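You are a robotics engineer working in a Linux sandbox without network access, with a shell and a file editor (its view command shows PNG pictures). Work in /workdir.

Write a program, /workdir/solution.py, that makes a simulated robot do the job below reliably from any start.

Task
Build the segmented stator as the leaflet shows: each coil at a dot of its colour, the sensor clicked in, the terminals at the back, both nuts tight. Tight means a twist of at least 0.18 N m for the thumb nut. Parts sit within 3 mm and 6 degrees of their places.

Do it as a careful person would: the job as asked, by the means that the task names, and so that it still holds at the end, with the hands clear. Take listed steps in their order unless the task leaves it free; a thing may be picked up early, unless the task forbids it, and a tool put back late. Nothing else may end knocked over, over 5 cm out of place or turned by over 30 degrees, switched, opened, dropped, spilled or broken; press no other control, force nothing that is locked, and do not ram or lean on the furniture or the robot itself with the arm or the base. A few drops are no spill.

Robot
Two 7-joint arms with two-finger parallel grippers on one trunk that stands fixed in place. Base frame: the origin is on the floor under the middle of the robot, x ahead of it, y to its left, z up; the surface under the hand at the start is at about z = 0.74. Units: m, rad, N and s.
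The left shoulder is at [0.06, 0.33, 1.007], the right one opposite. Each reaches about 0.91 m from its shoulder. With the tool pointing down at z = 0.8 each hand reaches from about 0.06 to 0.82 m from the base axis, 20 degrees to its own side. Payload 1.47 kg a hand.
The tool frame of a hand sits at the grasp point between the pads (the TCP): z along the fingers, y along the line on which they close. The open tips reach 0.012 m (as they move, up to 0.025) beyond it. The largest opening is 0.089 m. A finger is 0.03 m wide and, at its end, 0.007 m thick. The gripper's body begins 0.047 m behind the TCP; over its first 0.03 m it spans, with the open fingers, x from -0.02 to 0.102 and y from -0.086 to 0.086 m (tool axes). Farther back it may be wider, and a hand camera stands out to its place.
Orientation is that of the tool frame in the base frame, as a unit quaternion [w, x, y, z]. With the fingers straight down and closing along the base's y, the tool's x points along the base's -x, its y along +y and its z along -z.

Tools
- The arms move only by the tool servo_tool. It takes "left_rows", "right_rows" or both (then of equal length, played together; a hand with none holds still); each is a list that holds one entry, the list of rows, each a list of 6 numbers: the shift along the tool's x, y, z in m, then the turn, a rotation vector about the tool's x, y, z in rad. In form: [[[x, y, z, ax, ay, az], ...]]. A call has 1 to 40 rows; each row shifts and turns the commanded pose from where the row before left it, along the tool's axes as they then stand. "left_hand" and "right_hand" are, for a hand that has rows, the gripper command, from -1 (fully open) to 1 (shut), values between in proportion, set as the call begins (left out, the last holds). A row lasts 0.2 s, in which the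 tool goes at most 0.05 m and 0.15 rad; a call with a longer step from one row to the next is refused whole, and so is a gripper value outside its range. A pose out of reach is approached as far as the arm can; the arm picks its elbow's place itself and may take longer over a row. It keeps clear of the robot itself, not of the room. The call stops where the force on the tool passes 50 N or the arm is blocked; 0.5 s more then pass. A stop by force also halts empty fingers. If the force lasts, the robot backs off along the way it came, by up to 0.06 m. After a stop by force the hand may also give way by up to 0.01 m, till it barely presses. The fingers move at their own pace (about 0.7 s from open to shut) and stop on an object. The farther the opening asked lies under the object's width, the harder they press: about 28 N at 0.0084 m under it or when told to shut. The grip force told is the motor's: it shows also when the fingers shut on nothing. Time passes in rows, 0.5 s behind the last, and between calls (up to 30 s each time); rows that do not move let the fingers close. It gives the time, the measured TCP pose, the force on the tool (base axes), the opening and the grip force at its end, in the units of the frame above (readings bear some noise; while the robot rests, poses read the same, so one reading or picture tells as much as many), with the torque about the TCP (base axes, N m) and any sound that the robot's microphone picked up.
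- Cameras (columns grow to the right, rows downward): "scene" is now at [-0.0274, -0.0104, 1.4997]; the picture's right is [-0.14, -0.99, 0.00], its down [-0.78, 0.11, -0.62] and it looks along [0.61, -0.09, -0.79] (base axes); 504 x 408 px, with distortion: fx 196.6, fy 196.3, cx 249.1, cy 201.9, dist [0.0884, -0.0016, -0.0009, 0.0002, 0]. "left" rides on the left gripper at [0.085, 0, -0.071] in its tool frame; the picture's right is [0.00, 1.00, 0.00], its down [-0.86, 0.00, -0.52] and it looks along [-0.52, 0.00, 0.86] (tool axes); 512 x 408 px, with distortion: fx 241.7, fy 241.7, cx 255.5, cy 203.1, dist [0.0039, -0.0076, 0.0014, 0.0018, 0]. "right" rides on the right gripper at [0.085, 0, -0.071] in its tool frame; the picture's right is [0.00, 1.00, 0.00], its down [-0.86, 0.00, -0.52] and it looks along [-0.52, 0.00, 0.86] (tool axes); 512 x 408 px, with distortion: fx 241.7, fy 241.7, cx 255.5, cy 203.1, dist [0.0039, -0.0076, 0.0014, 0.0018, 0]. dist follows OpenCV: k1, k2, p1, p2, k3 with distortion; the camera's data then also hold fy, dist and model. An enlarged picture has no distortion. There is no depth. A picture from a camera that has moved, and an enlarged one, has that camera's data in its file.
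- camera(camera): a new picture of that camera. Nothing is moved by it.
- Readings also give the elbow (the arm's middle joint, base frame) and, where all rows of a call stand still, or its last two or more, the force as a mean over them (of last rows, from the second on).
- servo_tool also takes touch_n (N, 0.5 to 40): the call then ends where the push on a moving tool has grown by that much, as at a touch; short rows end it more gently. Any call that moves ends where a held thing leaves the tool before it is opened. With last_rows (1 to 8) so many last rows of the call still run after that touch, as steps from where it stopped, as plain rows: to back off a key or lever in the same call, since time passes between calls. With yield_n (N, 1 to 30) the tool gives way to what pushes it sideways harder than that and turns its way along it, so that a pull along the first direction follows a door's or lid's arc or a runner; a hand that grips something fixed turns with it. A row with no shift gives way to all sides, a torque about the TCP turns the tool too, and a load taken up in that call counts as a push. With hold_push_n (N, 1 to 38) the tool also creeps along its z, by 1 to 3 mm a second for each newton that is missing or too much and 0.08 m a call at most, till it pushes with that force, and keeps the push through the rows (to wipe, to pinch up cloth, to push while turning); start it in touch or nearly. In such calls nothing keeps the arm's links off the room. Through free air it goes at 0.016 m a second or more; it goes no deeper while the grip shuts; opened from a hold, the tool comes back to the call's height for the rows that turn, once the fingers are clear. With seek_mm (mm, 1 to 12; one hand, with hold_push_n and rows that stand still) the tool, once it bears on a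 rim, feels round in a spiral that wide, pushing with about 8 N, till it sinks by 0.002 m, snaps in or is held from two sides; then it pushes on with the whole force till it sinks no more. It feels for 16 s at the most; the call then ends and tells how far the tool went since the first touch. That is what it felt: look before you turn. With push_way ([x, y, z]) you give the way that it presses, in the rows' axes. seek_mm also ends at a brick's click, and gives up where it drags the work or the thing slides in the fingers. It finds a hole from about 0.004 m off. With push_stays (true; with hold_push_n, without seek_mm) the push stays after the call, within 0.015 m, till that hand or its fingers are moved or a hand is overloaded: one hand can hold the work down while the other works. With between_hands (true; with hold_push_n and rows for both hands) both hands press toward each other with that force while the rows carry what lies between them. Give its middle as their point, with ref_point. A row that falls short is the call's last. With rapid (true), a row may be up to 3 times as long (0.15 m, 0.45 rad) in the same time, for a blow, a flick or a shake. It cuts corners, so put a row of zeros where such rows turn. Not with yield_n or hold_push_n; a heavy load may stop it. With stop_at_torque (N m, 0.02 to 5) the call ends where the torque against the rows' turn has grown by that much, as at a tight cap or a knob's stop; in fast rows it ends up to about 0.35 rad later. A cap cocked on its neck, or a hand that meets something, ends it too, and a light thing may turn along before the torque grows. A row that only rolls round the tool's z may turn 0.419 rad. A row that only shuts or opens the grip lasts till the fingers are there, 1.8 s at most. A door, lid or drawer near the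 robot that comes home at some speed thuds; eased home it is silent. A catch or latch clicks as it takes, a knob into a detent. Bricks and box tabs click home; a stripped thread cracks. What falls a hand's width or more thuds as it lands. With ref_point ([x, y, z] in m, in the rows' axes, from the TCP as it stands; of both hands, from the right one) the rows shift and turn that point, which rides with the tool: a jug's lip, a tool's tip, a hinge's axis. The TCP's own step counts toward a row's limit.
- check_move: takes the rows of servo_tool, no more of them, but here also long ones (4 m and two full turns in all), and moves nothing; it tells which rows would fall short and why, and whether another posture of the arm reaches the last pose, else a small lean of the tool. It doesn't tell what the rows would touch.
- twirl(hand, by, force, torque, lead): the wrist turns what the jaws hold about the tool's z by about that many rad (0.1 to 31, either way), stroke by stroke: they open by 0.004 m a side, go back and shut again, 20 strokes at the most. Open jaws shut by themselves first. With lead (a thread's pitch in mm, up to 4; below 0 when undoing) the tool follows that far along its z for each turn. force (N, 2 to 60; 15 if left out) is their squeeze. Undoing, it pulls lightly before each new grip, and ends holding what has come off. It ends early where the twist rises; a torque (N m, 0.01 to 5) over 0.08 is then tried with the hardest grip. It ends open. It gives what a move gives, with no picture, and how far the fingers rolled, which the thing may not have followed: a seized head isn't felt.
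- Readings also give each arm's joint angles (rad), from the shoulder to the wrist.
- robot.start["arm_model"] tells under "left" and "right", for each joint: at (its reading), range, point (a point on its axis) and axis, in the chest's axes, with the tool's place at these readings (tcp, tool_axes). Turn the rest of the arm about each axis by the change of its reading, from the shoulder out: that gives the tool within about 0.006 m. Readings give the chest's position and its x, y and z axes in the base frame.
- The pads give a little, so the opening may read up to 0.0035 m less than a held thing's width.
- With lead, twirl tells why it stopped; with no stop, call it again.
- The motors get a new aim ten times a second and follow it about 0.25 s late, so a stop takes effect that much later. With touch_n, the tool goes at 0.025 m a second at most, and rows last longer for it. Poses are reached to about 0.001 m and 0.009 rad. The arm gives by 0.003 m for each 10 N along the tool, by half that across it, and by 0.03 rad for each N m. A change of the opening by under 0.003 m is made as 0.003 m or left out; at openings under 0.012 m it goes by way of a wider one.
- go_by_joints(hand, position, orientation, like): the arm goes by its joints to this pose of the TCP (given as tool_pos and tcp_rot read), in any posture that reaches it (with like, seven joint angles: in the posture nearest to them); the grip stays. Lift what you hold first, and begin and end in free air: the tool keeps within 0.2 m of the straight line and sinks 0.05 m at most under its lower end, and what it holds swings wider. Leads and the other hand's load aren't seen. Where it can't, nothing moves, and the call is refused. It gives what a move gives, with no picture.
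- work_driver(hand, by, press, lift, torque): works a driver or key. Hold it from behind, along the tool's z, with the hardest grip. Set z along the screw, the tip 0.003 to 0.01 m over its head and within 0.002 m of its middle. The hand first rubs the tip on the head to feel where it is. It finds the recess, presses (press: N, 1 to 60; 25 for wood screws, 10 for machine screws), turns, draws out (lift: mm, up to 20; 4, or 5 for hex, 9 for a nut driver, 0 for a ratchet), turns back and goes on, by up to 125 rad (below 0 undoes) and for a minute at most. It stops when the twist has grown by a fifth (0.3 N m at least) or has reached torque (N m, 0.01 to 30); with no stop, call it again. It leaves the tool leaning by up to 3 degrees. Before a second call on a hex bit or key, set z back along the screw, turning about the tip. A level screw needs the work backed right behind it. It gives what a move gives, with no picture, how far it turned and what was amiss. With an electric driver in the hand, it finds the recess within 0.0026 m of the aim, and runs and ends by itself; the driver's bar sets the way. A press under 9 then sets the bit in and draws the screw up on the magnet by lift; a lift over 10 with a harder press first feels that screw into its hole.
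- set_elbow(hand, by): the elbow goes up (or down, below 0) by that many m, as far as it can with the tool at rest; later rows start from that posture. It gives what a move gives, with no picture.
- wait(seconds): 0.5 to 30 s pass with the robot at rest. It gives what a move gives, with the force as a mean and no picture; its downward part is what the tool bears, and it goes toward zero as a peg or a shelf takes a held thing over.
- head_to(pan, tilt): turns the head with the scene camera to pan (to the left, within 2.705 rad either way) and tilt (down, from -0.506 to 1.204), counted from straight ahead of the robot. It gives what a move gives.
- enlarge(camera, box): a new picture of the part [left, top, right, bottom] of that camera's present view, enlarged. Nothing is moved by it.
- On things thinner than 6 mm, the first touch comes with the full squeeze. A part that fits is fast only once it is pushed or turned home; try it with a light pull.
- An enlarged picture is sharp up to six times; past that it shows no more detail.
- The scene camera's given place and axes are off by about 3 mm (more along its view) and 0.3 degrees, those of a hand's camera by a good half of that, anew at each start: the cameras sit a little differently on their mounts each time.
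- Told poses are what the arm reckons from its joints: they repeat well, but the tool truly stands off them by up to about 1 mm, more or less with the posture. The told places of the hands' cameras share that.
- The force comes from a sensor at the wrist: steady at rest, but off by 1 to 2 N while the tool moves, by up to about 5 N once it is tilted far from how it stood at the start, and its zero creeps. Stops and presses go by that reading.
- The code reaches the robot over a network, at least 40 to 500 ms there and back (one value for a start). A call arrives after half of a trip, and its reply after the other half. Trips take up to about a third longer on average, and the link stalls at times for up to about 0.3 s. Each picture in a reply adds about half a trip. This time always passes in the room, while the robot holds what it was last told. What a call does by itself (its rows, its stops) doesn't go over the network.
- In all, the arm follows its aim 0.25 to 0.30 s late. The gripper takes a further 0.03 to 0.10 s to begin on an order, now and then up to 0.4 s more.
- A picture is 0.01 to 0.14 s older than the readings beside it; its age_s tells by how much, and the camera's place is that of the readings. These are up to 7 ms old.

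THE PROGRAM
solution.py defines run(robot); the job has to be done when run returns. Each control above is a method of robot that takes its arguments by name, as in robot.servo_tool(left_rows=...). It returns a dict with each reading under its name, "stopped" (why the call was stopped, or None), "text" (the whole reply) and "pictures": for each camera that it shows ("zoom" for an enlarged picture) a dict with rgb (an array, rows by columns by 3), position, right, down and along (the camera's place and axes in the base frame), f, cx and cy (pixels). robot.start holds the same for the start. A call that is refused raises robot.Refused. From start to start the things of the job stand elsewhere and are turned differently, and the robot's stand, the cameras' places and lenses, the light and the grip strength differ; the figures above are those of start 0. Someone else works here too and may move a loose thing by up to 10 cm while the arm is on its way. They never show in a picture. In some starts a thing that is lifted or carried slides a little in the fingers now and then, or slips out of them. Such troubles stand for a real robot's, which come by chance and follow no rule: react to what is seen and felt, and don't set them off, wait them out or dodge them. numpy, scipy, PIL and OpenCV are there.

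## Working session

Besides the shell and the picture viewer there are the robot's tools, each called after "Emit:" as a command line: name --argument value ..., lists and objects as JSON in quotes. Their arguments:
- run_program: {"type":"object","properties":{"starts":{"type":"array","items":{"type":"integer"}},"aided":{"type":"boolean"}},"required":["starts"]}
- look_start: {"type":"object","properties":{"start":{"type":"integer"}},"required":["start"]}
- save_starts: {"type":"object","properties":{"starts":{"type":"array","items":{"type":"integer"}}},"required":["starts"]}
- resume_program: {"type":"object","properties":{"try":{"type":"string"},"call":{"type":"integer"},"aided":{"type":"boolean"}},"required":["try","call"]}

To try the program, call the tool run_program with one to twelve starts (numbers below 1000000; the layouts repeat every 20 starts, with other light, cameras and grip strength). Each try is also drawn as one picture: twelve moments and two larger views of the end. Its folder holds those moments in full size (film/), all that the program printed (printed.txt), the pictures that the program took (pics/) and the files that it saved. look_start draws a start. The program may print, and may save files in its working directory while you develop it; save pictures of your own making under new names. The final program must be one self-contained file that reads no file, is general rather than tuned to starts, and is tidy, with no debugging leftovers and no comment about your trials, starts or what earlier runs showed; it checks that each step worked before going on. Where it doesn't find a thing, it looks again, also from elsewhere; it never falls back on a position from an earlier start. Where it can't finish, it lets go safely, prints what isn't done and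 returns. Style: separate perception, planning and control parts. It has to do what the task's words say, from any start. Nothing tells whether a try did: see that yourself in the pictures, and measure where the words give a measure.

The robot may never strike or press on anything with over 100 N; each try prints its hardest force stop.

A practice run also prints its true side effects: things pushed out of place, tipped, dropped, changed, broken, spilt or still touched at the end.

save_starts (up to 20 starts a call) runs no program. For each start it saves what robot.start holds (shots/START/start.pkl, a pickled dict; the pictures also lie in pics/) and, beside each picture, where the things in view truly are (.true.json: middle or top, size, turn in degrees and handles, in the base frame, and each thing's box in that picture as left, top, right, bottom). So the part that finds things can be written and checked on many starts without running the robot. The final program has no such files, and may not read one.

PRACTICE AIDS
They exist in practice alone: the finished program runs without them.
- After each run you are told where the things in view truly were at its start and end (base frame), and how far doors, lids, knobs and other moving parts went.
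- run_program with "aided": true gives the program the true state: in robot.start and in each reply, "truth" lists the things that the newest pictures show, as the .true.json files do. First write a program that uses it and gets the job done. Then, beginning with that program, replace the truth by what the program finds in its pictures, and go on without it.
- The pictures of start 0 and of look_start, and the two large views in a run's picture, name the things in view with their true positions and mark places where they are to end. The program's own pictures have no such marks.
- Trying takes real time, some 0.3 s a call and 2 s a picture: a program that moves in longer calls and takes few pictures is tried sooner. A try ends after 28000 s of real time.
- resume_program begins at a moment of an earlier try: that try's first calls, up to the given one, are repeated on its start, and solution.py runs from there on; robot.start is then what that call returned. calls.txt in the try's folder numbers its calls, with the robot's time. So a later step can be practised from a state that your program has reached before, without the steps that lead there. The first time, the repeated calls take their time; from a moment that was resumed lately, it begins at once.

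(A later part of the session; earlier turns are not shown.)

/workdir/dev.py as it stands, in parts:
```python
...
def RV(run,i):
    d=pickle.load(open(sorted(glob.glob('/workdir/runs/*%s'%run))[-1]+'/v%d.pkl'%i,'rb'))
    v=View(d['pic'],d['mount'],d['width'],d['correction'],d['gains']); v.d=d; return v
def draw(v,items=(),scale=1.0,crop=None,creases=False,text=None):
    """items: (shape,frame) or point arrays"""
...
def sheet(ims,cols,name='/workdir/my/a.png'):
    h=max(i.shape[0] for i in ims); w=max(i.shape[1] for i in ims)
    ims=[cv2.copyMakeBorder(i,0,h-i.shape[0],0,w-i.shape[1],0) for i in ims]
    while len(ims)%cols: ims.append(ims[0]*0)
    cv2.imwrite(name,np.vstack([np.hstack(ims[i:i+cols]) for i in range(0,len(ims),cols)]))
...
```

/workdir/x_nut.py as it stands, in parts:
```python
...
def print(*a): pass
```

```bash
cd /workdir && sed -n 291,590p src/h_job.py; cat dev.py devtail.py
```

```text
        in_tool[1, 3] = inv(grasp.tool)[1, 3]
        arm.held = Held(kind, in_tool, grasp.width)
        self.bench.misses.pop()
        self.bench.take(thing)
        self.rise()

    def pick(self, kind, seat):
        """Takes a loose thing of a kind, or one in its way, and gives the seat that it can be brought to in this grasp."""
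        inspected = None
        for _ in range(5):
            thing, plan = self.choose(kind, seat())
            if inspected == (thing, plan.arm):
                self.grip(thing, plan)
                return plan.seat
            self.use(plan.arm)
            self.inspect(thing, plan)
            inspected = (thing, plan.arm)
        raise Trouble(f"neither hand settles on a {kind.name}")

    def placing(self, seat):
        """The best pose for the held thing in a seat, and the height over it to let go at."""
        arm = self.arm
        ways = [(cost + 0.2 * abs(arm.kinematics.solve(frame @ inv(arm.held.in_tool))[6] - arm.joints[6]), height, frame)
                for frame, height, cost in self.planner.placings(arm.name, arm.held, seat, leeway=0.03)]
        if not ways:
            raise Trouble(f"the {arm.held.kind.name} can't be put in place as it is held")
        _, height, frame = min(ways, key=lambda way: way[0])
        return frame, height

    def sight(self, final):
        """Measures how the thing sits in the hand, and gives the shift of the housing as seen from here."""
        arm, bench, held = self.arm, self.bench, self.arm.held
        points = carry(arm.pose @ held.in_tool, held.kind.shape.points)
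        view = arm.look(np.vstack([points, dot_places(bench.housing)]) if final else points, 0.008)
        fit = sight_held(view, held.kind, view.tool @ held.in_tool)
        log("held", fit.support, ((inv(view.tool) @ fit.frame)[:3, 3] - held.in_tool[:3, 3]) / MM, turn_of(inv(view.tool) @ fit.frame @ inv(held.in_tool)) / DEG, arm.width / MM, arm.read("joint angles"))
        if fit.support > 0.35:
            held.in_tool = inv(view.tool) @ fit.frame
        elif final:
            raise Trouble(f"the {held.kind.name} is not seen as it should be between the fingers")
        pixels = dot_pixels(view, bench.housing, bench.dots) if final else {}
        if len(pixels) < 2:
            return np.eye(4)
        seen, _, misfit = fit_housing([(view, pixels)], bench.housing, [0.6 * MM, 0.6 * MM, 0.3 * MM, 0.004])
        log("dots", len(pixels), (seen - bench.housing)[:3, 3] / MM, (yaw_of(seen) - yaw_of(bench.housing)) / DEG, misfit / MM)
        return seen @ inv(bench.housing) if misfit < 0.5 * MM else np.eye(4)

    def put(self, seat):
        """Lowers the held thing into a seat, a little aside where it catches, and gives its pose there."""
        arm, held = self.arm, self.arm.held
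        frame, height = self.placing(seat)
        seat, left = replace(seat, frames=[frame]), np.inf
        self.carry_over(frame @ inv(held.in_tool))
        for nudges in NUDGES:
            arm.go(raised(frame @ inv(held.in_tool), seat.entry + 8 * MM + held.sag))
            offset = self.sight(seat.final)
            height = self.placing(seat)[1]
            for nudge in nudges:
                tool = offset @ frame @ shift(*seat.play * nudge) @ inv(held.in_tool)
                arm.go(raised(tool, seat.entry + 4 * MM))
                creeping = [raised(tool, each) for each in seat.entry + np.arange(3, -5, -1) * MM if each > height]
                last, left = left, arm.feel(raised(tool, height or -MM), 5, creeping)
                log("put", seat.play * nudge / MM, "height", height / MM, "left", left / MM, arm.read("wrist_force"), (arm.pose - tool)[:2, 3] / MM)
                if left < 3 * MM or (left < seat.proud and abs(left - last) < 2 * MM):
                    return frame
        raise Trouble(f"the {held.kind.name} stops {left / MM:.0f} mm short of its place")

    def let_go(self):
        arm = self.arm
        if arm.held:
            arm.set_fingers(arm.held.width + RELEASE)
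            arm.held = None

    def lay_down(self, seat):
        """Puts the held thing on the bench."""
        kind = self.arm.held.kind
        frame = self.put(seat)
        self.let_go()
        self.bench.things.append(Thing(kind, frame, 1.0))

    def free_the_hand(self):
        """After a trouble: notes where a thing has left the fingers, or puts it on a bare place."""
        arm = self.arm
        if arm.held and not arm.grips:
            self.lost_at, arm.held = carry(arm.pose, arm.held.in_tool[:3, 3]), None
        self.rise()
        if arm.held:
            seat = self.planner.place_aside(arm.name, arm.aim, arm.held)
            if seat is None:
                raise Trouble(f"there is no place to put the {arm.held.kind.name} down")
            self.lay_down(seat)

    def bring(self, kind, seat):
        """Makes the next move that gets a thing of a kind nearer to its seat, and gives its pose once it is there."""
        self.free_the_hand()
        if self.bench.missing(kind):
            self.find(kind)
        for thing in self.bench.loose(kind):
            frame = None if thing.tries else seat().holding(thing)
            if frame is not None:
                self.bench.forget(thing)
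                return frame
        target = self.pick(kind, seat)
        return self.put(target) if target.final else self.lay_down(target)

    def install(self, kind, seat, finish):
        """Brings a thing of a kind to a seat, by way of the bench if need be, and starts afresh after a trouble.

        `seat` gives the seat as the arm at work reckons it, and `finish` lets
        go of the thing there and makes sure of it.
        """
        troubles = []
        for arm in self.arms.values():
            arm.kinematics.barred.clear()
        for _ in range(MOVES):
            try:
                frame = self.bring(kind, seat)
                if frame is not None:
                    self.lost_at = frame[:3, 3]
                    finish(frame)
                    self.bench.seated.append((kind, inv(self.bench.housing) @ frame))
                    return
            except Trouble as trouble:
                log("TROUBLE", trouble)
                troubles.append(str(trouble))
                if troubles[-4:] == [str(trouble)] * 4 and "left the fingers" not in str(trouble):
                    break
                print(f"Trying again: {trouble}.")
        raise Trouble(f"the {kind.name} could not be fitted ({', '.join(dict.fromkeys(troubles))})")

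    def press(self, point, force):
        """Presses down on a point with the shut fingers, and gives how far over it they ended."""
        arm = self.arm
        points = self.bench.obstacles()
        points = points[points[:, 2] > point[2] + MM]
        tool = next((tool for tool in self.planner.downright(arm.name, point, arm.aim, 0) if clearance(tool, 0, points) > 2 * MM), None)
        if tool is None:
            raise Trouble(f"the {arm.name} hand has no room to press")
        above = raised(tool, 18 * MM)
        arm.go(raised(arm.aim, max(0, above[2, 3] - arm.aim[2, 3]) + 5 * MM))
        if norm(turn_of(inv(arm.aim) @ tool)) > 0.1 or apart(arm.aim, tool) > 0.02:
            self.go_to(self.cruising(tool, 0), 0)
        arm.go(above, width=0, rest=2)
        beyond = force * GIVE
        left = arm.feel(raised(tool, -beyond), force) - beyond
        log("press", left / MM, arm.read("wrist_force"), self.link.heard)
        return left

    def look_at_seated(self, kind, frame):
        """How a thing that was just let go sits, as seen from over it."""
        self.rise()
        view = self.arm.look(carry(frame, kind.shape.points), 0.01)
        fit = refine([view], kind.shape, kind.paint, frame, [2 * MM] * 3 + [0.03] * 3)
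        log("seated", kind.name, fit.support, inv(frame) @ fit.frame)
        return sighted([view], kind, fit)

    def unseat(self, kind, frame, why):
        """Notes a thing that does not sit right as loose, to be taken again."""
        self.bench.things.append(Thing(kind, frame, 0.6, tries=1))
        raise Trouble(f"the {kind.name} {why}")

    # ----- the leaflet's steps

    def seat(self, in_housing, yaws=(0.0,), **measures):
        return lambda: Seat([self.bench.housing @ in_housing @ spin(z=yaw) for yaw in yaws], **measures)

    def fit_coil(self, slot):
        kind = COILS[self.bench.dots[slot]]

        def finish(frame):
            self.let_go()
            for force in (6, 15):
                left = self.press(carry(frame, COIL_HALF * UP), force)
                if abs(left) < 1.5 * MM:
                    return
                if left < 0:
                    raise Trouble(f"the {kind.name} is not felt in its slot")
            self.unseat(kind, raised(frame, left), f"stands {left / MM:.0f} mm too high")

        in_housing = spin(z=SLOT_ANGLES[slot]) @ shift(COIL_RADIUS, 0, PLATE_TOP + COIL_HALF)
        self.install(kind, self.seat(in_housing, entry=2 * COIL_HALF, drop=11 * MM), finish)

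    def fit_sensor(self):
        def finish(frame):
            self.let_go()
            self.link.heard.clear()
            for force in (28, 36):
                left = self.press(carry(frame, SENSOR_HALF * UP), force)
                if left < -3 * MM:
                    raise Trouble("the sensor is not felt in its socket")
                if left < 1.5 * MM and any("snap" in sound or "click" in sound for sound in self.link.heard):
                    return
            if left > 0.7 * MM:
                self.unseat(SENSOR, raised(frame, left), "does not click in")

        measures = dict(play=1.5 * MM, entry=SENSOR_TIP - SENSOR_HALF, drop=6 * MM, proud=8 * MM)
        self.install(SENSOR, self.seat(level(SOCKET + SENSOR_HALF * UP), all_round(30 * DEG), **measures), finish)

    def fit_ring(self, colour):
        kind = RINGS[colour]

        def finish(frame):
            self.let_go()
            seen = self.look_at_seated(kind, frame)
            off = inv(frame) @ seen.frame
            if seen.support < 0.35:
                raise Trouble(f"the {kind.name} is not seen on the studs")
            if norm(off[:3, 3]) > 3 * MM or norm(turn_of(off)) > 3 * DEG:
                self.unseat(kind, seen.frame, "does not lie right on the studs")

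        top = RING_TOPS[colour]
        yaws = [0.0] if colour in TERMINALS else [0.0, np.pi]
        self.install(kind, self.seat(shift(z=top), yaws, entry=STUD_TOP - top + RING_THICKNESS[colour], drop=3 * MM), finish)

    def nut_height(self, frame):
        """The height of a nut over the housing's rim, seen from where the hand stands."""
        fit = locate_on_stud(self.arm.look(carry(frame, NUT.shape.points), 0.025), frame)
        log("nut", (fit.frame[2, 3] - self.bench.housing[2, 3]) / MM, fit.support)
        if fit.support < 0.5:
            raise Trouble("the thumb nut is not seen on its stud")
        return fit.frame[2, 3] - self.bench.housing[2, 3]

    def reach_round_nut(self, frame):
        """Brings the fingers round a nut on its stud, unless they are there."""
        arm, opening = self.arm, 2 * NUT_RADIUS + 12 * MM
        tool = next(self.planner.downright(arm.name, carry(frame, -3 * MM * UP), arm.aim, opening), None)
        if tool is None:
            raise Trouble(f"the {arm.name} hand can't reach the thumb nut")
        if not arm.held and norm((arm.pose - tool)[:3, 3]) > 5 * MM:
            self.go_to(self.cruising(tool, opening), opening)
            arm.go(raised(tool, 20 * MM))
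            if arm.feel(tool, 4) > 3 * MM:
                raise Trouble("the fingers don't get round the thumb nut")

    def start_nut(self, side):
        """Runs a nut down until it nearly bears; tightened alone, it would tip the rings."""
        def finish(frame):
            self.reach_round_nut(frame)
            height = THREAD_START
            for _ in range(6):
                stuck = self.arm.twirl(min(20, 2 * np.pi * (height - SNUG) / THREAD_PITCH), TIGHT)
                height = self.nut_height(raised(frame, height - THREAD_START))
                if height < SNUG + (1.0 if stuck else 0.4) * MM:
                    self.nuts[side] = (self.arm.name, raised(frame, height - THREAD_START))
                    return
            self.unseat(NUT, raised(frame, height - THREAD_START), "does not run down its stud")

        measures = dict(play=1.2 * MM, entry=5 * MM, drop=0)
        self.install(NUT, self.seat(shift(0, side * STUD_RADIUS, THREAD_START), all_round(30 * DEG), **measures), finish)

    def tighten_nut(self, side):
        name, frame = self.nuts[side]
        self.use(name)
        self.reach_round_nut(frame)
        if not any(self.arm.twirl(12, TIGHT) for _ in range(3)):
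            raise Trouble("the thumb nut does not get tight")
        if self.nut_height(frame) > SNUG + 1.0 * MM:
            raise Trouble("the thumb nut is tight before it bears on the grey ring")

    def steps(self):
        """The leaflet's steps in their order, each with its name."""
        for colour in COILS:
            for slot in [slot for slot, dot in enumerate(self.bench.dots) if dot == colour]:
                yield f"{colour} coil in slot {slot + 1}", partial(self.fit_coil, slot)
        yield "sensor", self.fit_sensor
        for colour in RINGS:
            yield f"{colour} ring", partial(self.fit_ring, colour)
        yield "left thumb nut", partial(self.start_nut, 1)
        yield "right thumb nut", partial(self.start_nut, -1)
        yield "tightening the right nut", partial(persist, self.tighten_nut, -1)
        yield "tightening the left nut", partial(persist, self.tighten_nut, 1)
        yield "checking the right nut", partial(persist, self.tighten_nut, -1)

    def stand_back(self):
        """Puts down what is still held and takes the hand away."""
        for step in (self.free_the_hand, self.free_the_hand, lambda: self.go_to(PARKS[self.arm.name])):
            try:
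                step()
            except Trouble as trouble:
                print(f"While standing back: {trouble}.")


def run(robot):
    builder = Builder(robot)
    to_do = {"the whole stator": None}
    try:
        builder.prepare()
        to_do = dict(builder.steps())
        for name in list(to_do):
            log("STEP", name, builder)
            to_do[name]()
            del to_do[name]
    except Trouble as trouble:
        print(f"Stopped: {trouble}.")
    builder.stand_back()
    print(f"Not done: {', '.join(to_do)}." if to_do else "The stator is built.")
import glob,pickle,time,json,sys
exec(''.join(open(f).read() for f in sorted(glob.glob('/workdir/src/*.py'))+['/workdir/devtail.py']))
np.set_printoptions(precision=4, suppress=True, linewidth=170)
_s=pickle.load(open('/workdir/shots/0/start.pkl','rb'))
MOUNT0=inv(pose(_s['right_tool_pos'],DOWN[:3,:3]))@camera_pose(_s['pictures']['right'])
eR=np.load('/workdir/my/eR.npy'); eL=np.load('/workdir/my/eL.npy')
CR=pose(eR[5:8],eR[8:11]); CL=pose(eL[5:8],eL[8:11]); H0=level(eR[:3],eR[3])
KINDS={k.name:k for k in ALL_KINDS}
def V(p,c=np.eye(4),w=0.0888,g=1.0):
    if isinstance(p,str): p=pickle.load(open('/workdir/runs/'+p+'.pkl','rb'))
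    return View(p,MOUNT0,w,c,g)
def RV(run,i):
    d=pickle.load(open(sorted(glob.glob('/workdir/runs/*%s'%run))[-1]+'/v%d.pkl'%i,'rb'))
    v=View(d['pic'],d['mount'],d['width'],d['correction'],d['gains']); v.d=d; return v
def draw(v,items=(),scale=1.0,crop=None,creases=False,text=None):
    """items: (shape,frame) or point arrays"""
    im=cv2.resize(np.clip(v.rgb[...,::-1],0,255).astype(np.uint8),None,fx=scale,fy=scale,interpolation=cv2.INTER_CUBIC)
    allp=[]
    for it in items:
        px=outline(v,it[0],it[1],creases)[1] if isinstance(it,tuple) else v.project(np.atleast_2d(it))
        for u in px: cv2.circle(im,tuple(np.round(((u+0.5)*scale-0.5)*16).astype(int).tolist()),8,(0,255,0),-1,cv2.LINE_AA,4)
        allp.append(px)
    if crop:
        c=((np.vstack(allp).min(0)+np.vstack(allp).max(0))/2+0.5)*scale if len(allp) and len(np.vstack(allp)) else np.array(im.shape[1::-1])/2
        im=cv2.getRectSubPix(im,(crop,crop),tuple(np.round(c).tolist()))
    if text is not None: cv2.putText(im,str(text),(4,16),0,0.55,(255,0,255),2)
    return im
def sheet(ims,cols,name='/workdir/my/a.png'):
    h=max(i.shape[0] for i in ims); w=max(i.shape[1] for i in ims)
    ims=[cv2.copyMakeBorder(i,0,h-i.shape[0],0,w-i.shape[1],0) for i in ims]
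    while len(ims)%cols: ims.append(ims[0]*0)
    cv2.imwrite(name,np.vstack([np.hstack(ims[i:i+cols]) for i in range(0,len(ims),cols)]))
def show(f): return _fmt(f.frame), round(float(f.support),2)
fmt=_fmt


# ---- DEV ONLY
ALL_KINDS = [*RINGS.values(), *COILS.values(), SENSOR, NUT]
import pickle as _pickle, os as _os, time as _time
_LOG=open('log.txt','a') if '/runs/' in _os.getcwd() else None
_STATE={'clock':0,'views':0,'calls':0}
def _fmt(x):
    if isinstance(x,np.ndarray) and x.shape==(4,4): return '<%s y%.1f t%.1f>'%((x[:3,3]*1000).round(1).tolist(),yaw_of(x)/DEG,tilt_of(x)/DEG)
    if isinstance(x,np.ndarray): return str(x.astype(float).round(4 if x.size==3 and np.abs(x).max()<1 and x[-1]>0.7 else 2).tolist())
    if isinstance(x,(float,np.floating)): return '%.4f'%x if 0.7<x<0.9 else '%.2f'%x
    return str(x)
def log(*a):
    if a[0]=='TROUBLE' and _LOG and 'b' in _STATE: save_state(_STATE['b'],'t%d'%_STATE['calls'],False)
    if a[0]=='STEP':
        _STATE['b']=a[2]
        if _LOG: save_state(a[2],a[1].replace(' ','_'))
        return
    line='[%.0f c%d v%d] '%(_STATE['clock'],_STATE['calls'],_STATE['views']-1)+' '.join(_fmt(x) for x in a)
    if _LOG: _LOG.write(line+'\n'); _LOG.flush()
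    else: print(line)
_call=Link.call
def _logged_call(self,control,**kw):
    try: r=_call(self,control,**kw)
    finally: _STATE['calls']+=1
    _STATE['clock']=r.get('clock',_STATE['clock'])
    if control=='enlarge': _STATE['pic']=r['pictures']['zoom']
    if _LOG:
        with open('texts.txt','a') as f: f.write('== c%d %s %s\n%s\n'%(_STATE['calls'],control,{k:(v if 'rows' not in k else len(v[0])) for k,v in kw.items()},r['text']))
    return r
Link.call=_logged_call
_look=Arm.look
def _logged_look(self,*a,**kw):
    v=_look(self,*a,**kw)
    if _LOG:
        h=self.held
        _pickle.dump(dict(pic=_STATE['pic'],mount=self.mount,width=self.width,correction=self.correction,gains=self.gains,arm=self.name,housing=self.housing,held=h and (h.kind.name,h.in_tool,h.width)),open('v%d.pkl'%_STATE['views'],'wb'))
    _STATE['views']+=1
    return v
Arm.look=_logged_look
def save_state(b,name,say=True):
    be=b.bench
    _pickle.dump(dict(calls=_STATE['calls'],arm=b.arm.name,arms={n:dict(correction=a.correction,gains=a.gains,housing=a.housing,aim=a.aim,mount=a.mount,lens={k:v for k,v in a.lens.items()},kin=dict(a.kinematics.__dict__,solved={})) for n,a in b.arms.items()},
        housing=be.housing,dots=be.dots,seated=[(k.name,f) for k,f in be.seated],things=[(t.kind.name,t.frame,t.support) for t in be.things],vacated=[(t.kind.name,t.frame,t.support) for t in be.vacated],post=be.post,misses=be.misses,nuts=b.nuts,bare=be.bare),open('state_%s.pkl'%name,'wb'))
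    if say: log('STATE',name)
def load_state(robot,path):
    d=_pickle.load(open(path,'rb')); K={k.name:k for k in ALL_KINDS}
    b=Builder.__new__(Builder); b.link=Link(robot); b.arms={}
    for n,x in d['arms'].items():
        a=Arm.__new__(Arm); a.link=b.link; a.name=n; a.held=None; k=Kinematics.__new__(Kinematics); k.solved={}; k.barred=[]; k.__dict__.update(x.pop('kin')); k.other_shoulder=k.shoulder*(1,-1,1); a.kinematics=k; a.__dict__.update(x); a.mounts=[a.mount]*9; b.arms[n]=a
    be=b.bench=Bench(); be.housing=d['housing']; be.dots=d['dots']; be.seated=[(K[n],f) for n,f in d['seated']]; be.things=[Thing(K[n],be.settled(K[n],f),s) for n,f,s in d["things"]]; be.post=d['post']; be.misses=d.get('misses',[]); be.vacated=[Thing(K[n],f,s) for n,f,s in d.get('vacated',[])]; be.bare=d['bare']
    b.planner=Planner(be,{n:a.kinematics for n,a in b.arms.items()}); b.arm=b.arms[d['arm']]; b.lost_at=None; b.nuts=d.get('nuts',{}); _STATE['calls']=d['calls']
    return b
```

```bash
cd /workdir && ls runs | tail -22 && grep -n "" runs/039_start618/log.txt | sed -n '/STATE blue_ring/,$p' | cut -c1-210 | head -70
```

```text
037_start545
037_start563
038_start600
038_start601
038_start602
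038_start603
038_start604
038_start605
038_start606
038_start607
038_start608
038_start609
039_start610
039_start611
039_start612
039_start613
039_start614
039_start615
039_start616
039_start617
039_start618
039_start619
148:[958 c486 v91] STATE blue_ring
149:[967 c492 v93] seen blue ring <[598.9, -559.6, 754.0] y105.0 t7.7> 0.91 [-0.2, -0.51, -0.4]
150:[979 c497 v93] grip blue ring right 0.00 0.8149 left -0.66 width 20.00 [0.2, -0.1, 0.2] [-0.44, 0.82, 0.0, 1.39, -0.07, 1.05, -0.66]
151:[980 c498 v93] TROUBLE the blue ring has left the fingers
152:[1001 c512 v97] found blue ring <[598.8, -561.0, 754.2] y104.8 t8.0> 0.93
153:[1014 c516 v99] seen blue ring <[598.9, -561.0, 753.9] y105.0 t7.7> 0.91 [0.07, -0.02, -0.85]
154:[1026 c521 v99] grip blue ring right 0.00 0.8122 left -1.08 width 20.00 [0.2, -0.4, 0.0] [-0.44, 0.82, 0.0, 1.39, -0.07, 1.06, -0.66]
155:[1033 c523 v99] TROUBLE the blue ring has left the fingers
156:[1054 c536 v103] found blue ring <[642.4, -225.8, 765.5] y120.8 t20.1> 0.8879
157:[1073 c542 v105] seen blue ring <[642.3, -225.4, 765.8] y120.7 t20.2> 0.7976 [-0.16, 0.39, -0.01]
158:[1073 c542 v105] post None
159:[1085 c546 v105] grip blue ring right 0.8000 3.88 left -0.43 width 20.30 [1.8, -1.9, -0.1] [-0.12, 0.61, 0.16, 1.84, 0.42, 0.59, -0.61]
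160:[1092 c548 v105] TROUBLE the blue ring has left the fingers
161:[1114 c561 v109] found blue ring <[569.3, -142.3, 801.3] y8.5 t16.0> 0.19
162:[1114 c561 v109] found blue ring <[575.8, -141.6, 800.6] y-165.6 t40.9> 0.8381
163:[1152 c567 v111] seen blue ring <[575.5, -141.9, 800.6] y-165.7 t40.7> 0.92 [-0.29, -0.3, -0.05]
164:[1152 c567 v111] post None
165:[1168 c571 v111] grip blue ring right 8.00 8.00 left 1.41 width 17.30 [0.5, -0.4, 0.0] [0.6, 0.57, -0.05, 1.75, -0.48, 0.91, 0.99]
166:[1176 c576 v112] held 0.94 [-6.15, 1.09, -4.13] [-5.37, 0.25, 6.35] 17.30 [0.62, 0.14, -0.23, 2.55, -0.89, 1.09, 2.65]
167:[1179 c578 v112] put [0.0, 0.0] height 0.00 left 16.09 [0.1, 0.4, 1.9] [1.23, 0.09]
168:[1182 c580 v112] put [0.0, 0.0] height 0.00 left 15.99 [-0.2, -0.5, 1.0] [1.03, -0.31]
169:[1191 c584 v112] late [-0.01, -0.98, 2.77]
170:[1192 c585 v112] then [0.99, 0.12, -0.23]
171:[1194 c588 v114] seen blue ring <[338.3, -374.2, 769.5] y120.5 t11.8> 0.91 [-0.45, -4.76, 10.85]
172:[1207 c593 v114] grip blue ring right 0.00 0.12 left 0.05 width 20.30 [0.4, -0.5, 0.1] [-0.29, -0.3, -0.01, 3.02, -0.08, 0.21, -0.5]
173:[1216 c597 v115] held 0.8855 [-0.24, -0.29, 0.09] [0.17, 0.26, 0.3] 20.30 [-0.33, -0.02, 0.76, 2.31, 0.03, 0.85, 2.25]
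174:[1216 c597 v115] dots 2 [0.0, 0.06, 0.0] -0.01 0.01
175:[1221 c599 v115] put [0.0, 0.0] height 1.00 left -0.41 [0.4, -0.3, -0.9] [-0.57, 0.87]
176:[1224 c602 v116] seated blue ring 0.8906 <[0.2, 0.4, -0.4] y-0.3 t0.3>
177:[1224 c602 v116] TROUBLE the blue ring does not lie right on the studs
178:[1235 c608 v118] seen blue ring <[495.6, -159.7, 823.7] y179.6 t0.1> 0.95 [-0.3, -0.09, 0.12]
179:[1244 c612 v118] grip blue ring right 0.00 1.22 left -0.17 width 20.30 [-0.2, -0.2, 0.2] [0.28, 0.16, 0.19, 2.23, -0.04, 0.75, -0.02]
180:[1253 c616 v119] held 0.8945 [-0.22, 0.03, 0.08] [0.01, -0.02, -0.68] 20.30 [0.3, 0.12, -0.03, 2.15, 0.0, 0.87, 2.9]
181:[1253 c616 v119] dots 3 [0.14, -0.14, 0.02] 0.03 0.04
182:[1256 c618 v119] put [0.0, 0.0] height 1.00 left 26.71 [0.2, -0.1, 0.1] [0.23, -0.69]
183:[1259 c620 v119] put [0.0, 0.0] height 1.00 left 26.81 [0.3, -0.2, 0.2] [0.23, -0.59]
184:[1262 c622 v119] put [0.8, 0.0] height 1.00 left 27.41 [0.2, -0.6, 0.1] [-0.27, -0.19]
185:[1265 c624 v119] put [-0.8, 0.0] height 1.00 left 26.21 [0.1, -0.5, 0.7] [0.63, -0.29]
186:[1266 c626 v120] held 0.8878 [0.83, -0.23, -3.33] [-4.56, -10.57, 0.03] 20.90 [0.31, 0.11, -0.03, 2.14, -0.0, 0.89, 2.91]
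187:[1266 c626 v120] dots 3 [-0.13, -0.22, -0.01] 0.02 0.02
188:[1266 c626 v120] TROUBLE the blue ring can't be put in place as it is held
189:[1272 c629 v120] late [0.74, -0.42, 2.27]
190:[1274 c630 v120] then [-0.36, 0.18, 0.07]
191:[1275 c632 v121] held 0.93 [-0.06, 0.05, 0.09] [0.06, -0.18, -0.02] 20.90 [0.05, -0.16, -0.21, 2.71, -0.33, 0.69, 2.74]
192:[1278 c634 v121] put [0.0, 0.0] height 0.00 left 12.37 [0.6, 0.1, -0.4] [0.42, 0.24]
193:[1281 c636 v121] put [0.0, 0.0] height 0.00 left 12.47 [0.6, -0.2, 0.9] [0.42, 0.64]
194:[1294 c644 v123] seen blue ring <[341.2, -365.3, 769.5] y-3.8 t13.1> 0.92 [2.53, 4.12, 10.77]
195:[1302 c648 v123] grip blue ring right 0.00 0.12 left 0.43 width 20.30 [0.7, 0.0, 0.5] [-0.04, -0.27, -0.26, 3.0, 0.04, 0.19, -0.8]
196:[1308 c652 v124] held 0.8537 [-0.87, -0.2, -0.23] [0.16, -0.15, -0.73] 20.30 [0.17, 0.12, 0.11, 2.14, -0.01, 0.89, -0.23]
197:[1312 c654 v124] put [0.0, 0.0] height 0.50 left 26.98 [0.2, -0.7, -0.2] [0.06, -0.22]
198:[1314 c656 v124] put [0.0, 0.0] height 0.50 left 27.68 [0.6, -0.9, 0.3] [-0.04, 0.48]
199:[1317 c658 v124] put [0.8, 0.0] height 0.50 left 27.78 [0.2, -0.6, 0.0] [-0.04, -0.12]
200:[1320 c660 v124] put [-0.8, 0.0] height 0.50 left 27.58 [0.3, -0.4, 0.5] [0.26, 0.58]
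201:[1321 c662 v125] held 0.8483 [-0.64, 0.27, -3.69] [4.66, 9.59, 0.0] 20.90 [0.17, 0.12, 0.11, 2.13, -0.02, 0.89, -0.22]
202:[1325 c664 v125] put [0.0, 0.0] height 3.00 left 25.38 [0.1, -0.5, 1.4] [0.36, 0.82]
203:[1328 c666 v125] put [0.0, 0.8] height 3.00 left 25.48 [0.3, -0.6, 0.7] [0.26, 0.22]
204:[1331 c668 v125] put [0.0, -0.8] height 3.00 left 24.08 [0.0, -0.8, 0.2] [0.16, 0.12]
205:[1333 c670 v125] put [0.0, 0.0] height 3.00 left 24.28 [0.4, -1.5, 0.3] [0.06, -0.48]
206:[1334 c672 v126] held 0.8710 [4.2, -1.07, 3.22] [-2.83, 8.52, 5.6] 19.60 [0.23, 0.23, 0.12, 1.97, -0.16, 1.1, -0.09]
207:[1339 c674 v126] put [0.8, 0.8] height 1.50 left 26.95 [0.5, -1.3, 0.5] [0.15, -0.35]
208:[1342 c676 v126] put [-0.8, -0.8] height 1.50 left 26.15 [0.6, -0.8, 0.1] [0.35, 0.45]
209:[1345 c678 v126] put [0.8, -0.8] height 1.50 left 24.95 [0.6, -1.0, 0.3] [0.35, -0.35]
210:[1348 c680 v126] put [-0.8, 0.8] height 1.50 left 25.25 [1.4, -2.8, 0.7] [0.85, -1.45]
211:[1348 c680 v126] TROUBLE the blue ring stops 25 mm short of its place
212:[1354 c683 v126] late [0.58, 0.63, 1.55]
213:[1355 c684 v126] then [-0.92, 0.03, 0.05]
214:[1356 c686 v127] held 0.8712 [4.58, -0.5, 2.6] [-2.36, 7.68, 5.82] 18.40 [-0.09, -0.05, -0.14, 2.58, -0.14, 0.92, -0.2]
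215:[1361 c688 v127] put [0.0, 0.0] height 0.00 left 8.00 [0.5, -0.1, 0.2] [0.05, -0.45]
216:[1365 c690 v127] put [0.0, 0.0] height 0.00 left 7.90 [0.4, -0.6, 0.8] [-0.15, -0.85]
217:[1374 c697 v129] seen blue ring <[342.3, -369.5, 764.8] y-34.2 t7.5> 0.8826 [3.6, -0.07, 6.13]
```

```bash
cd /workdir && cat > t35.py <<'EOF'
from dev import *
ims=[]
for i in (104,105,110,111,118,119):
    v=RV('039_start618',i); im=draw(v,text=i); ims.append(cv2.resize(im,(640,510)))
sheet(ims,3)
EOF
python t35.py
```

```text
(no output)
```

View /workdir/my/a.png

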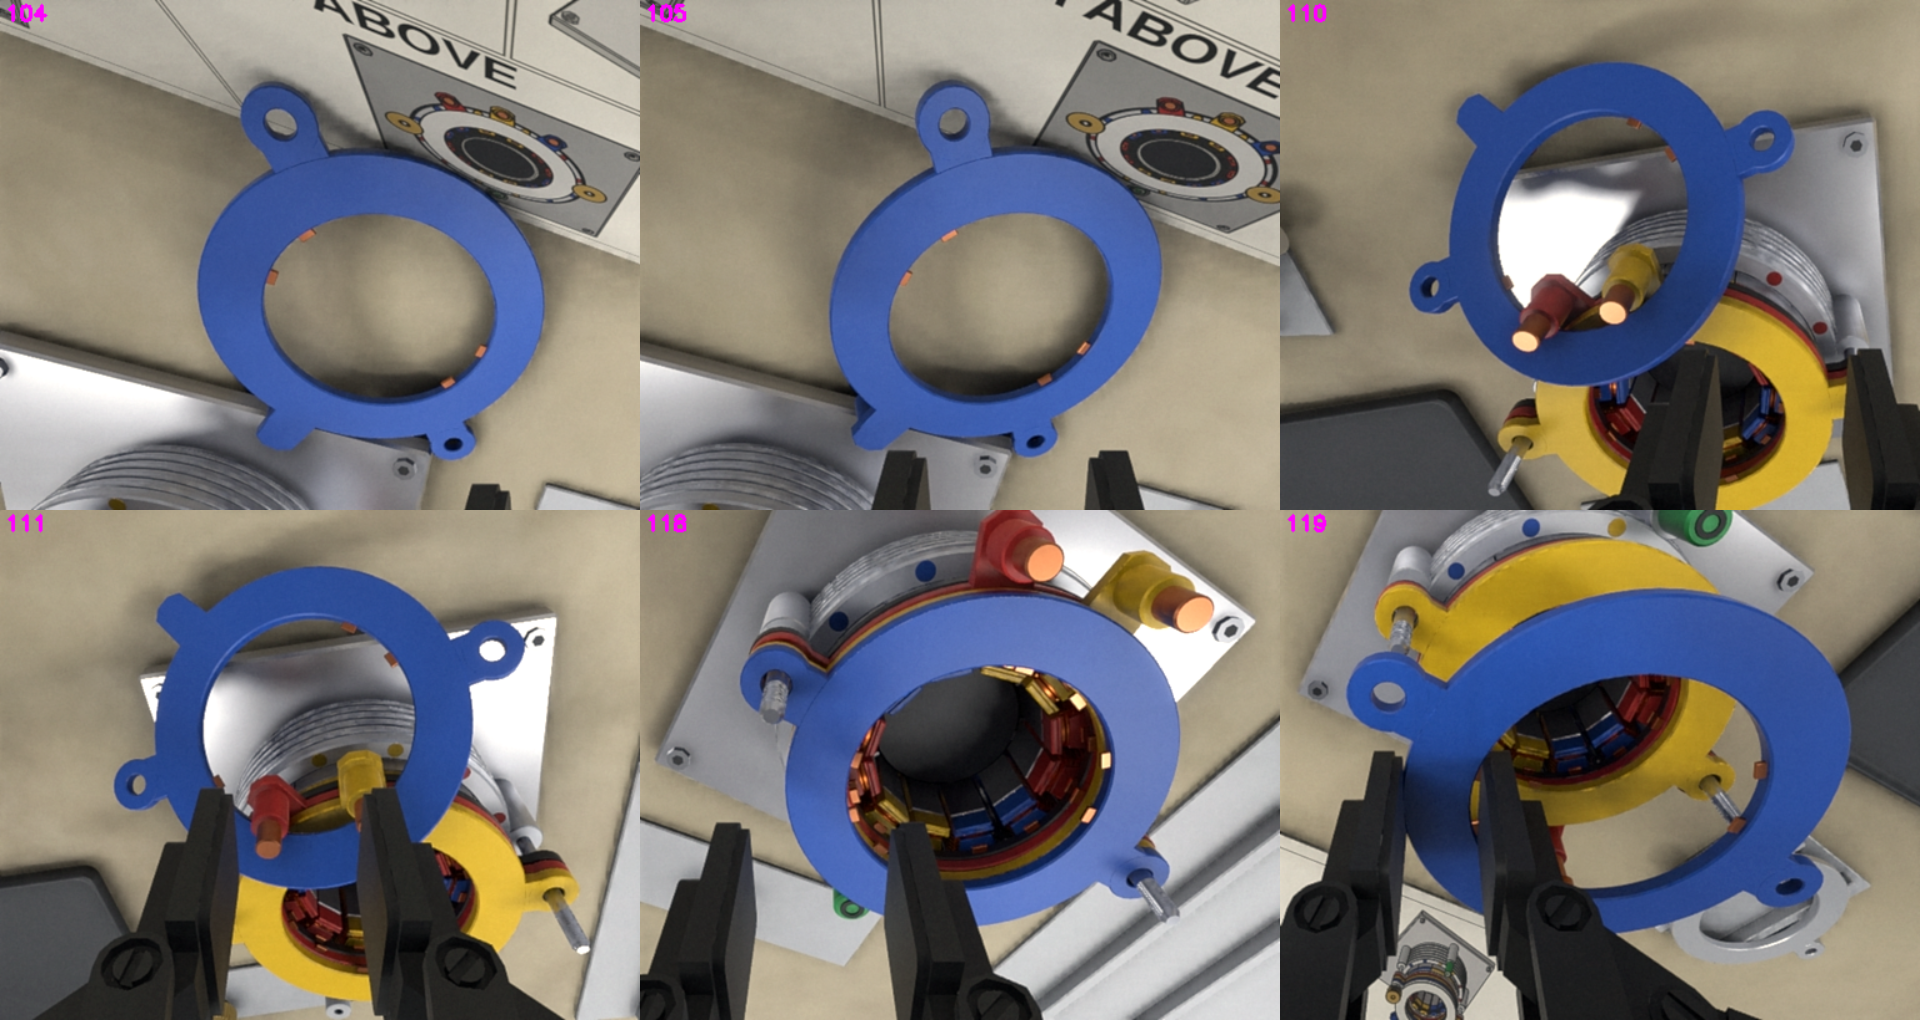

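```bash
cd /workdir && grep -nE "seen (black|grey|red|yellow) ring|held|seated" runs/039_start619/log.txt | sed -n '/black/,$p' | cut -c1-120 | head -24; ls start0 start0/pics; python - <<'EOF'
import json,glob
for f in glob.glob('/workdir/shots/500/pics/*true.json')[:1]:
    d=json.load(open(f))
    print(type(d)); 
    for t in (d if isinstance(d,list) else d.get('things',d)): print(t)
EOF
```

```text
123:[722 c414 v79] seen black ring <[487.6, -244.9, 760.3] y-3.7 t0.3> 0.8422 [-2.33, -0.3, 0.9]
125:[736 c422 v80] held 0.8232 [0.46, -0.48, 0.04] [-0.22, -0.31, 0.01] 20.20 [0.56, 0.79, -0.0, 1.11, 0.0, 1.23, -0.22]
128:[744 c427 v81] seated black ring 0.7359 <[0.9, 0.1, 0.1] y-0.1 t0.2>
130:[758 c436 v83] seen red ring <[432.3, -467.5, 754.1] y69.0 t8.7> 0.8848 [-0.57, 0.13, -0.63]
132:[776 c445 v84] held 0.8623 [-0.8949, -0.2398, 0.9238] [0.35, 1.03, -1.65] 20.50 [0.35, 0.52, 0.05, 1.57, -0.03, 1.06
135:[783 c450 v85] seated red ring 0.8371 <[0.4, -1.1, -0.3] y0.1 t0.3>
137:[790 c456 v87] seen yellow ring <[696.8, -242.9, 757.7] y163.4 t8.6> 0.8690 [-1.36, 0.28, 0.85]
139:[806 c464 v88] held 0.94 [-0.21, -0.46, -0.1] [0.08, -0.12, 0.23] 20.50 [0.05, 0.76, 0.68, 1.33, -0.48, 1.21, -1.85]
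142:[814 c469 v89] seated yellow ring 0.8793 <[1.1, 0.1, -0.6] y-0.0 t0.3>
146:[838 c484 v92] held 0.8580 [0.18, 0.05, 0.18] [-0.51, -0.28, -0.11] 20.50 [0.46, 0.65, 0.06, 1.36, -0.03, 1.13, 1.05
149:[845 c489 v93] seated blue ring 0.8169 <[0.7, 0.4, -0.3] y-0.0 t0.2>
151:[861 c498 v95] seen grey ring <[650.5, 172.8, 760.4] y-1.2 t0.6> 0.8279 [-0.67, -0.05, -0.14]
153:[876 c506 v96] held 0.8958 [0.22, 0.55, -0.52] [0.08, 0.39, -0.45] 20.20 [0.24, 0.7, 0.61, 1.41, -0.41, 1.17, -0.67]
156:[882 c511 v97] seated grey ring 0.8145 <[0.2, -0.3, -0.3] y-0.1 t0.2>
169:[970 c566 v112] held 0.95 [0.28, 0.0, 0.26] [-0.14, -0.31, 0.0] 25.60 [0.57, 0.6, -0.03, 1.44, 0.02, 1.11, 1.06]
179:[1122 c588 v117] held 0.94 [0.36, -0.02, 0.33] [-0.03, -0.44, -0.0] 25.60 [0.73, 1.0, -0.04, 0.75, 0.04, 1.38, 1.22]
start0:
pics

start0/pics:
000_left.json
000_left.png
000_right.json
000_right.png
000_scene.json
000_scene.png
<class 'dict'>
{'name': 'red coil segment', 'centre': [0.438, 0.334, 0.77], 'size': [0.024, 0.026, 0.052], 'yaw': 0.0, 'tilt': 0, 'foot_top_z': [0.744, 0.796], 'box': [156, 225, 166, 235]}
{'name': 'red coil segment', 'centre': [0.437, 0.276, 0.77], 'size': [0.024, 0.026, 0.052], 'yaw': 3.0, 'tilt': 0, 'foot_top_z': [0.744, 0.796], 'box': [169, 224, 180, 234]}
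{'name': 'yellow coil segment', 'centre': [0.494, 0.333, 0.77], 'size': [0.024, 0.026, 0.052], 'yaw': -3.0, 'tilt': 0, 'foot_top_z': [0.744, 0.796], 'box': [159, 215, 168, 225]}
{'name': 'yellow coil segment', 'centre': [0.493, 0.275, 0.77], 'size': [0.024, 0.026, 0.052], 'yaw': 0.0, 'tilt': 0, 'foot_top_z': [0.744, 0.796], 'box': [172, 213, 181, 224]}
{'name': 'blue coil segment', 'centre': [0.55, 0.333, 0.77], 'size': [0.024, 0.026, 0.052], 'yaw': -6.0, 'tilt': 0, 'foot_top_z': [0.744, 0.796], 'box': [161, 205, 170, 215]}
{'name': 'blue coil segment', 'centre': [0.549, 0.275, 0.77], 'size': [0.024, 0.026, 0.052], 'yaw': -3.0, 'tilt': 0, 'foot_top_z': [0.744, 0.796], 'box': [174, 204, 183, 214]}
{'name': 'red coil segment', 'centre': [0.437, 0.218, 0.77], 'size': [0.024, 0.026, 0.052], 'yaw': 6.0, 'tilt': 0, 'foot_top_z': [0.744, 0.796], 'box': [183, 222, 192, 233]}
{'name': 'red coil segment', 'centre': [0.437, 0.16, 0.77], 'size': [0.024, 0.026, 0.052], 'yaw': 9.0, 'tilt': 0, 'foot_top_z': [0.744, 0.796], 'box': [196, 221, 205, 232]}
{'name': 'yellow coil segment', 'centre': [0.493, 0.217, 0.77], 'size': [0.024, 0.026, 0.052], 'yaw': 3.0, 'tilt': 0, 'foot_top_z': [0.744, 0.796], 'box': [185, 212, 194, 222]}
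{'name': 'yellow coil segment', 'centre': [0.493, 0.159, 0.77], 'size': [0.024, 0.026, 0.052], 'yaw': 6.0, 'tilt': 0, 'foot_top_z': [0.744, 0.796], 'box': [197, 211, 206, 221]}
{'name': 'blue coil segment', 'centre': [0.549, 0.217, 0.77], 'size': [0.024, 0.026, 0.052], 'yaw': 0.0, 'tilt': 0, 'foot_top_z': [0.744, 0.796], 'box': [187, 203, 194, 213]}
{'name': 'blue coil segment', 'centre': [0.549, 0.159, 0.77], 'size': [0.024, 0.026, 0.052], 'yaw': 3.0, 'tilt': 0, 'foot_top_z': [0.744, 0.796], 'box': [199, 202, 206, 212]}
{'name': 'black bus ring', 'centre': [0.514, -0.223, 0.756], 'size': [0.15, 0.11, 0.005], 'yaw': -85.0, 'tilt': 0, 'foot_top_z': [0.754, 0.759], 'box': [265, 199, 293, 217]}
{'name': 'red bus ring', 'centre': [0.494, -0.413, 0.768], 'size': [0.15, 0.12, 0.029], 'yaw': -129.0, 'tilt': 0, 'foot_top_z': [0.754, 0.783], 'box': [302, 194, 333, 218]}
{'name': 'yellow bus ring', 'centre': [0.682, -0.207, 0.768], 'size': [0.15, 0.128, 0.029], 'yaw': -85.0, 'tilt': 0, 'foot_top_z': [0.754, 0.783], 'box': [257, 173, 284, 193]}
{'name': 'blue bus ring', 'centre': [0.726, -0.485, 0.762], 'size': [0.15, 0.12, 0.029], 'yaw': 95.0, 'tilt': 6, 'foot_top_z': [0.74, 0.784], 'box': [303, 169, 328, 183]}
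```

```bash
cd /workdir && cat > t35.py <<'EOF'
from dev import *
ims=[]
for i in (78,79,80,81,82,83,94,95,96):
    v=RV('039_start619',i); im=draw(v,text=i); ims.append(cv2.resize(im,(640,510)))
sheet(ims,3)
EOF
python t35.py
```

```text
(no output)
```

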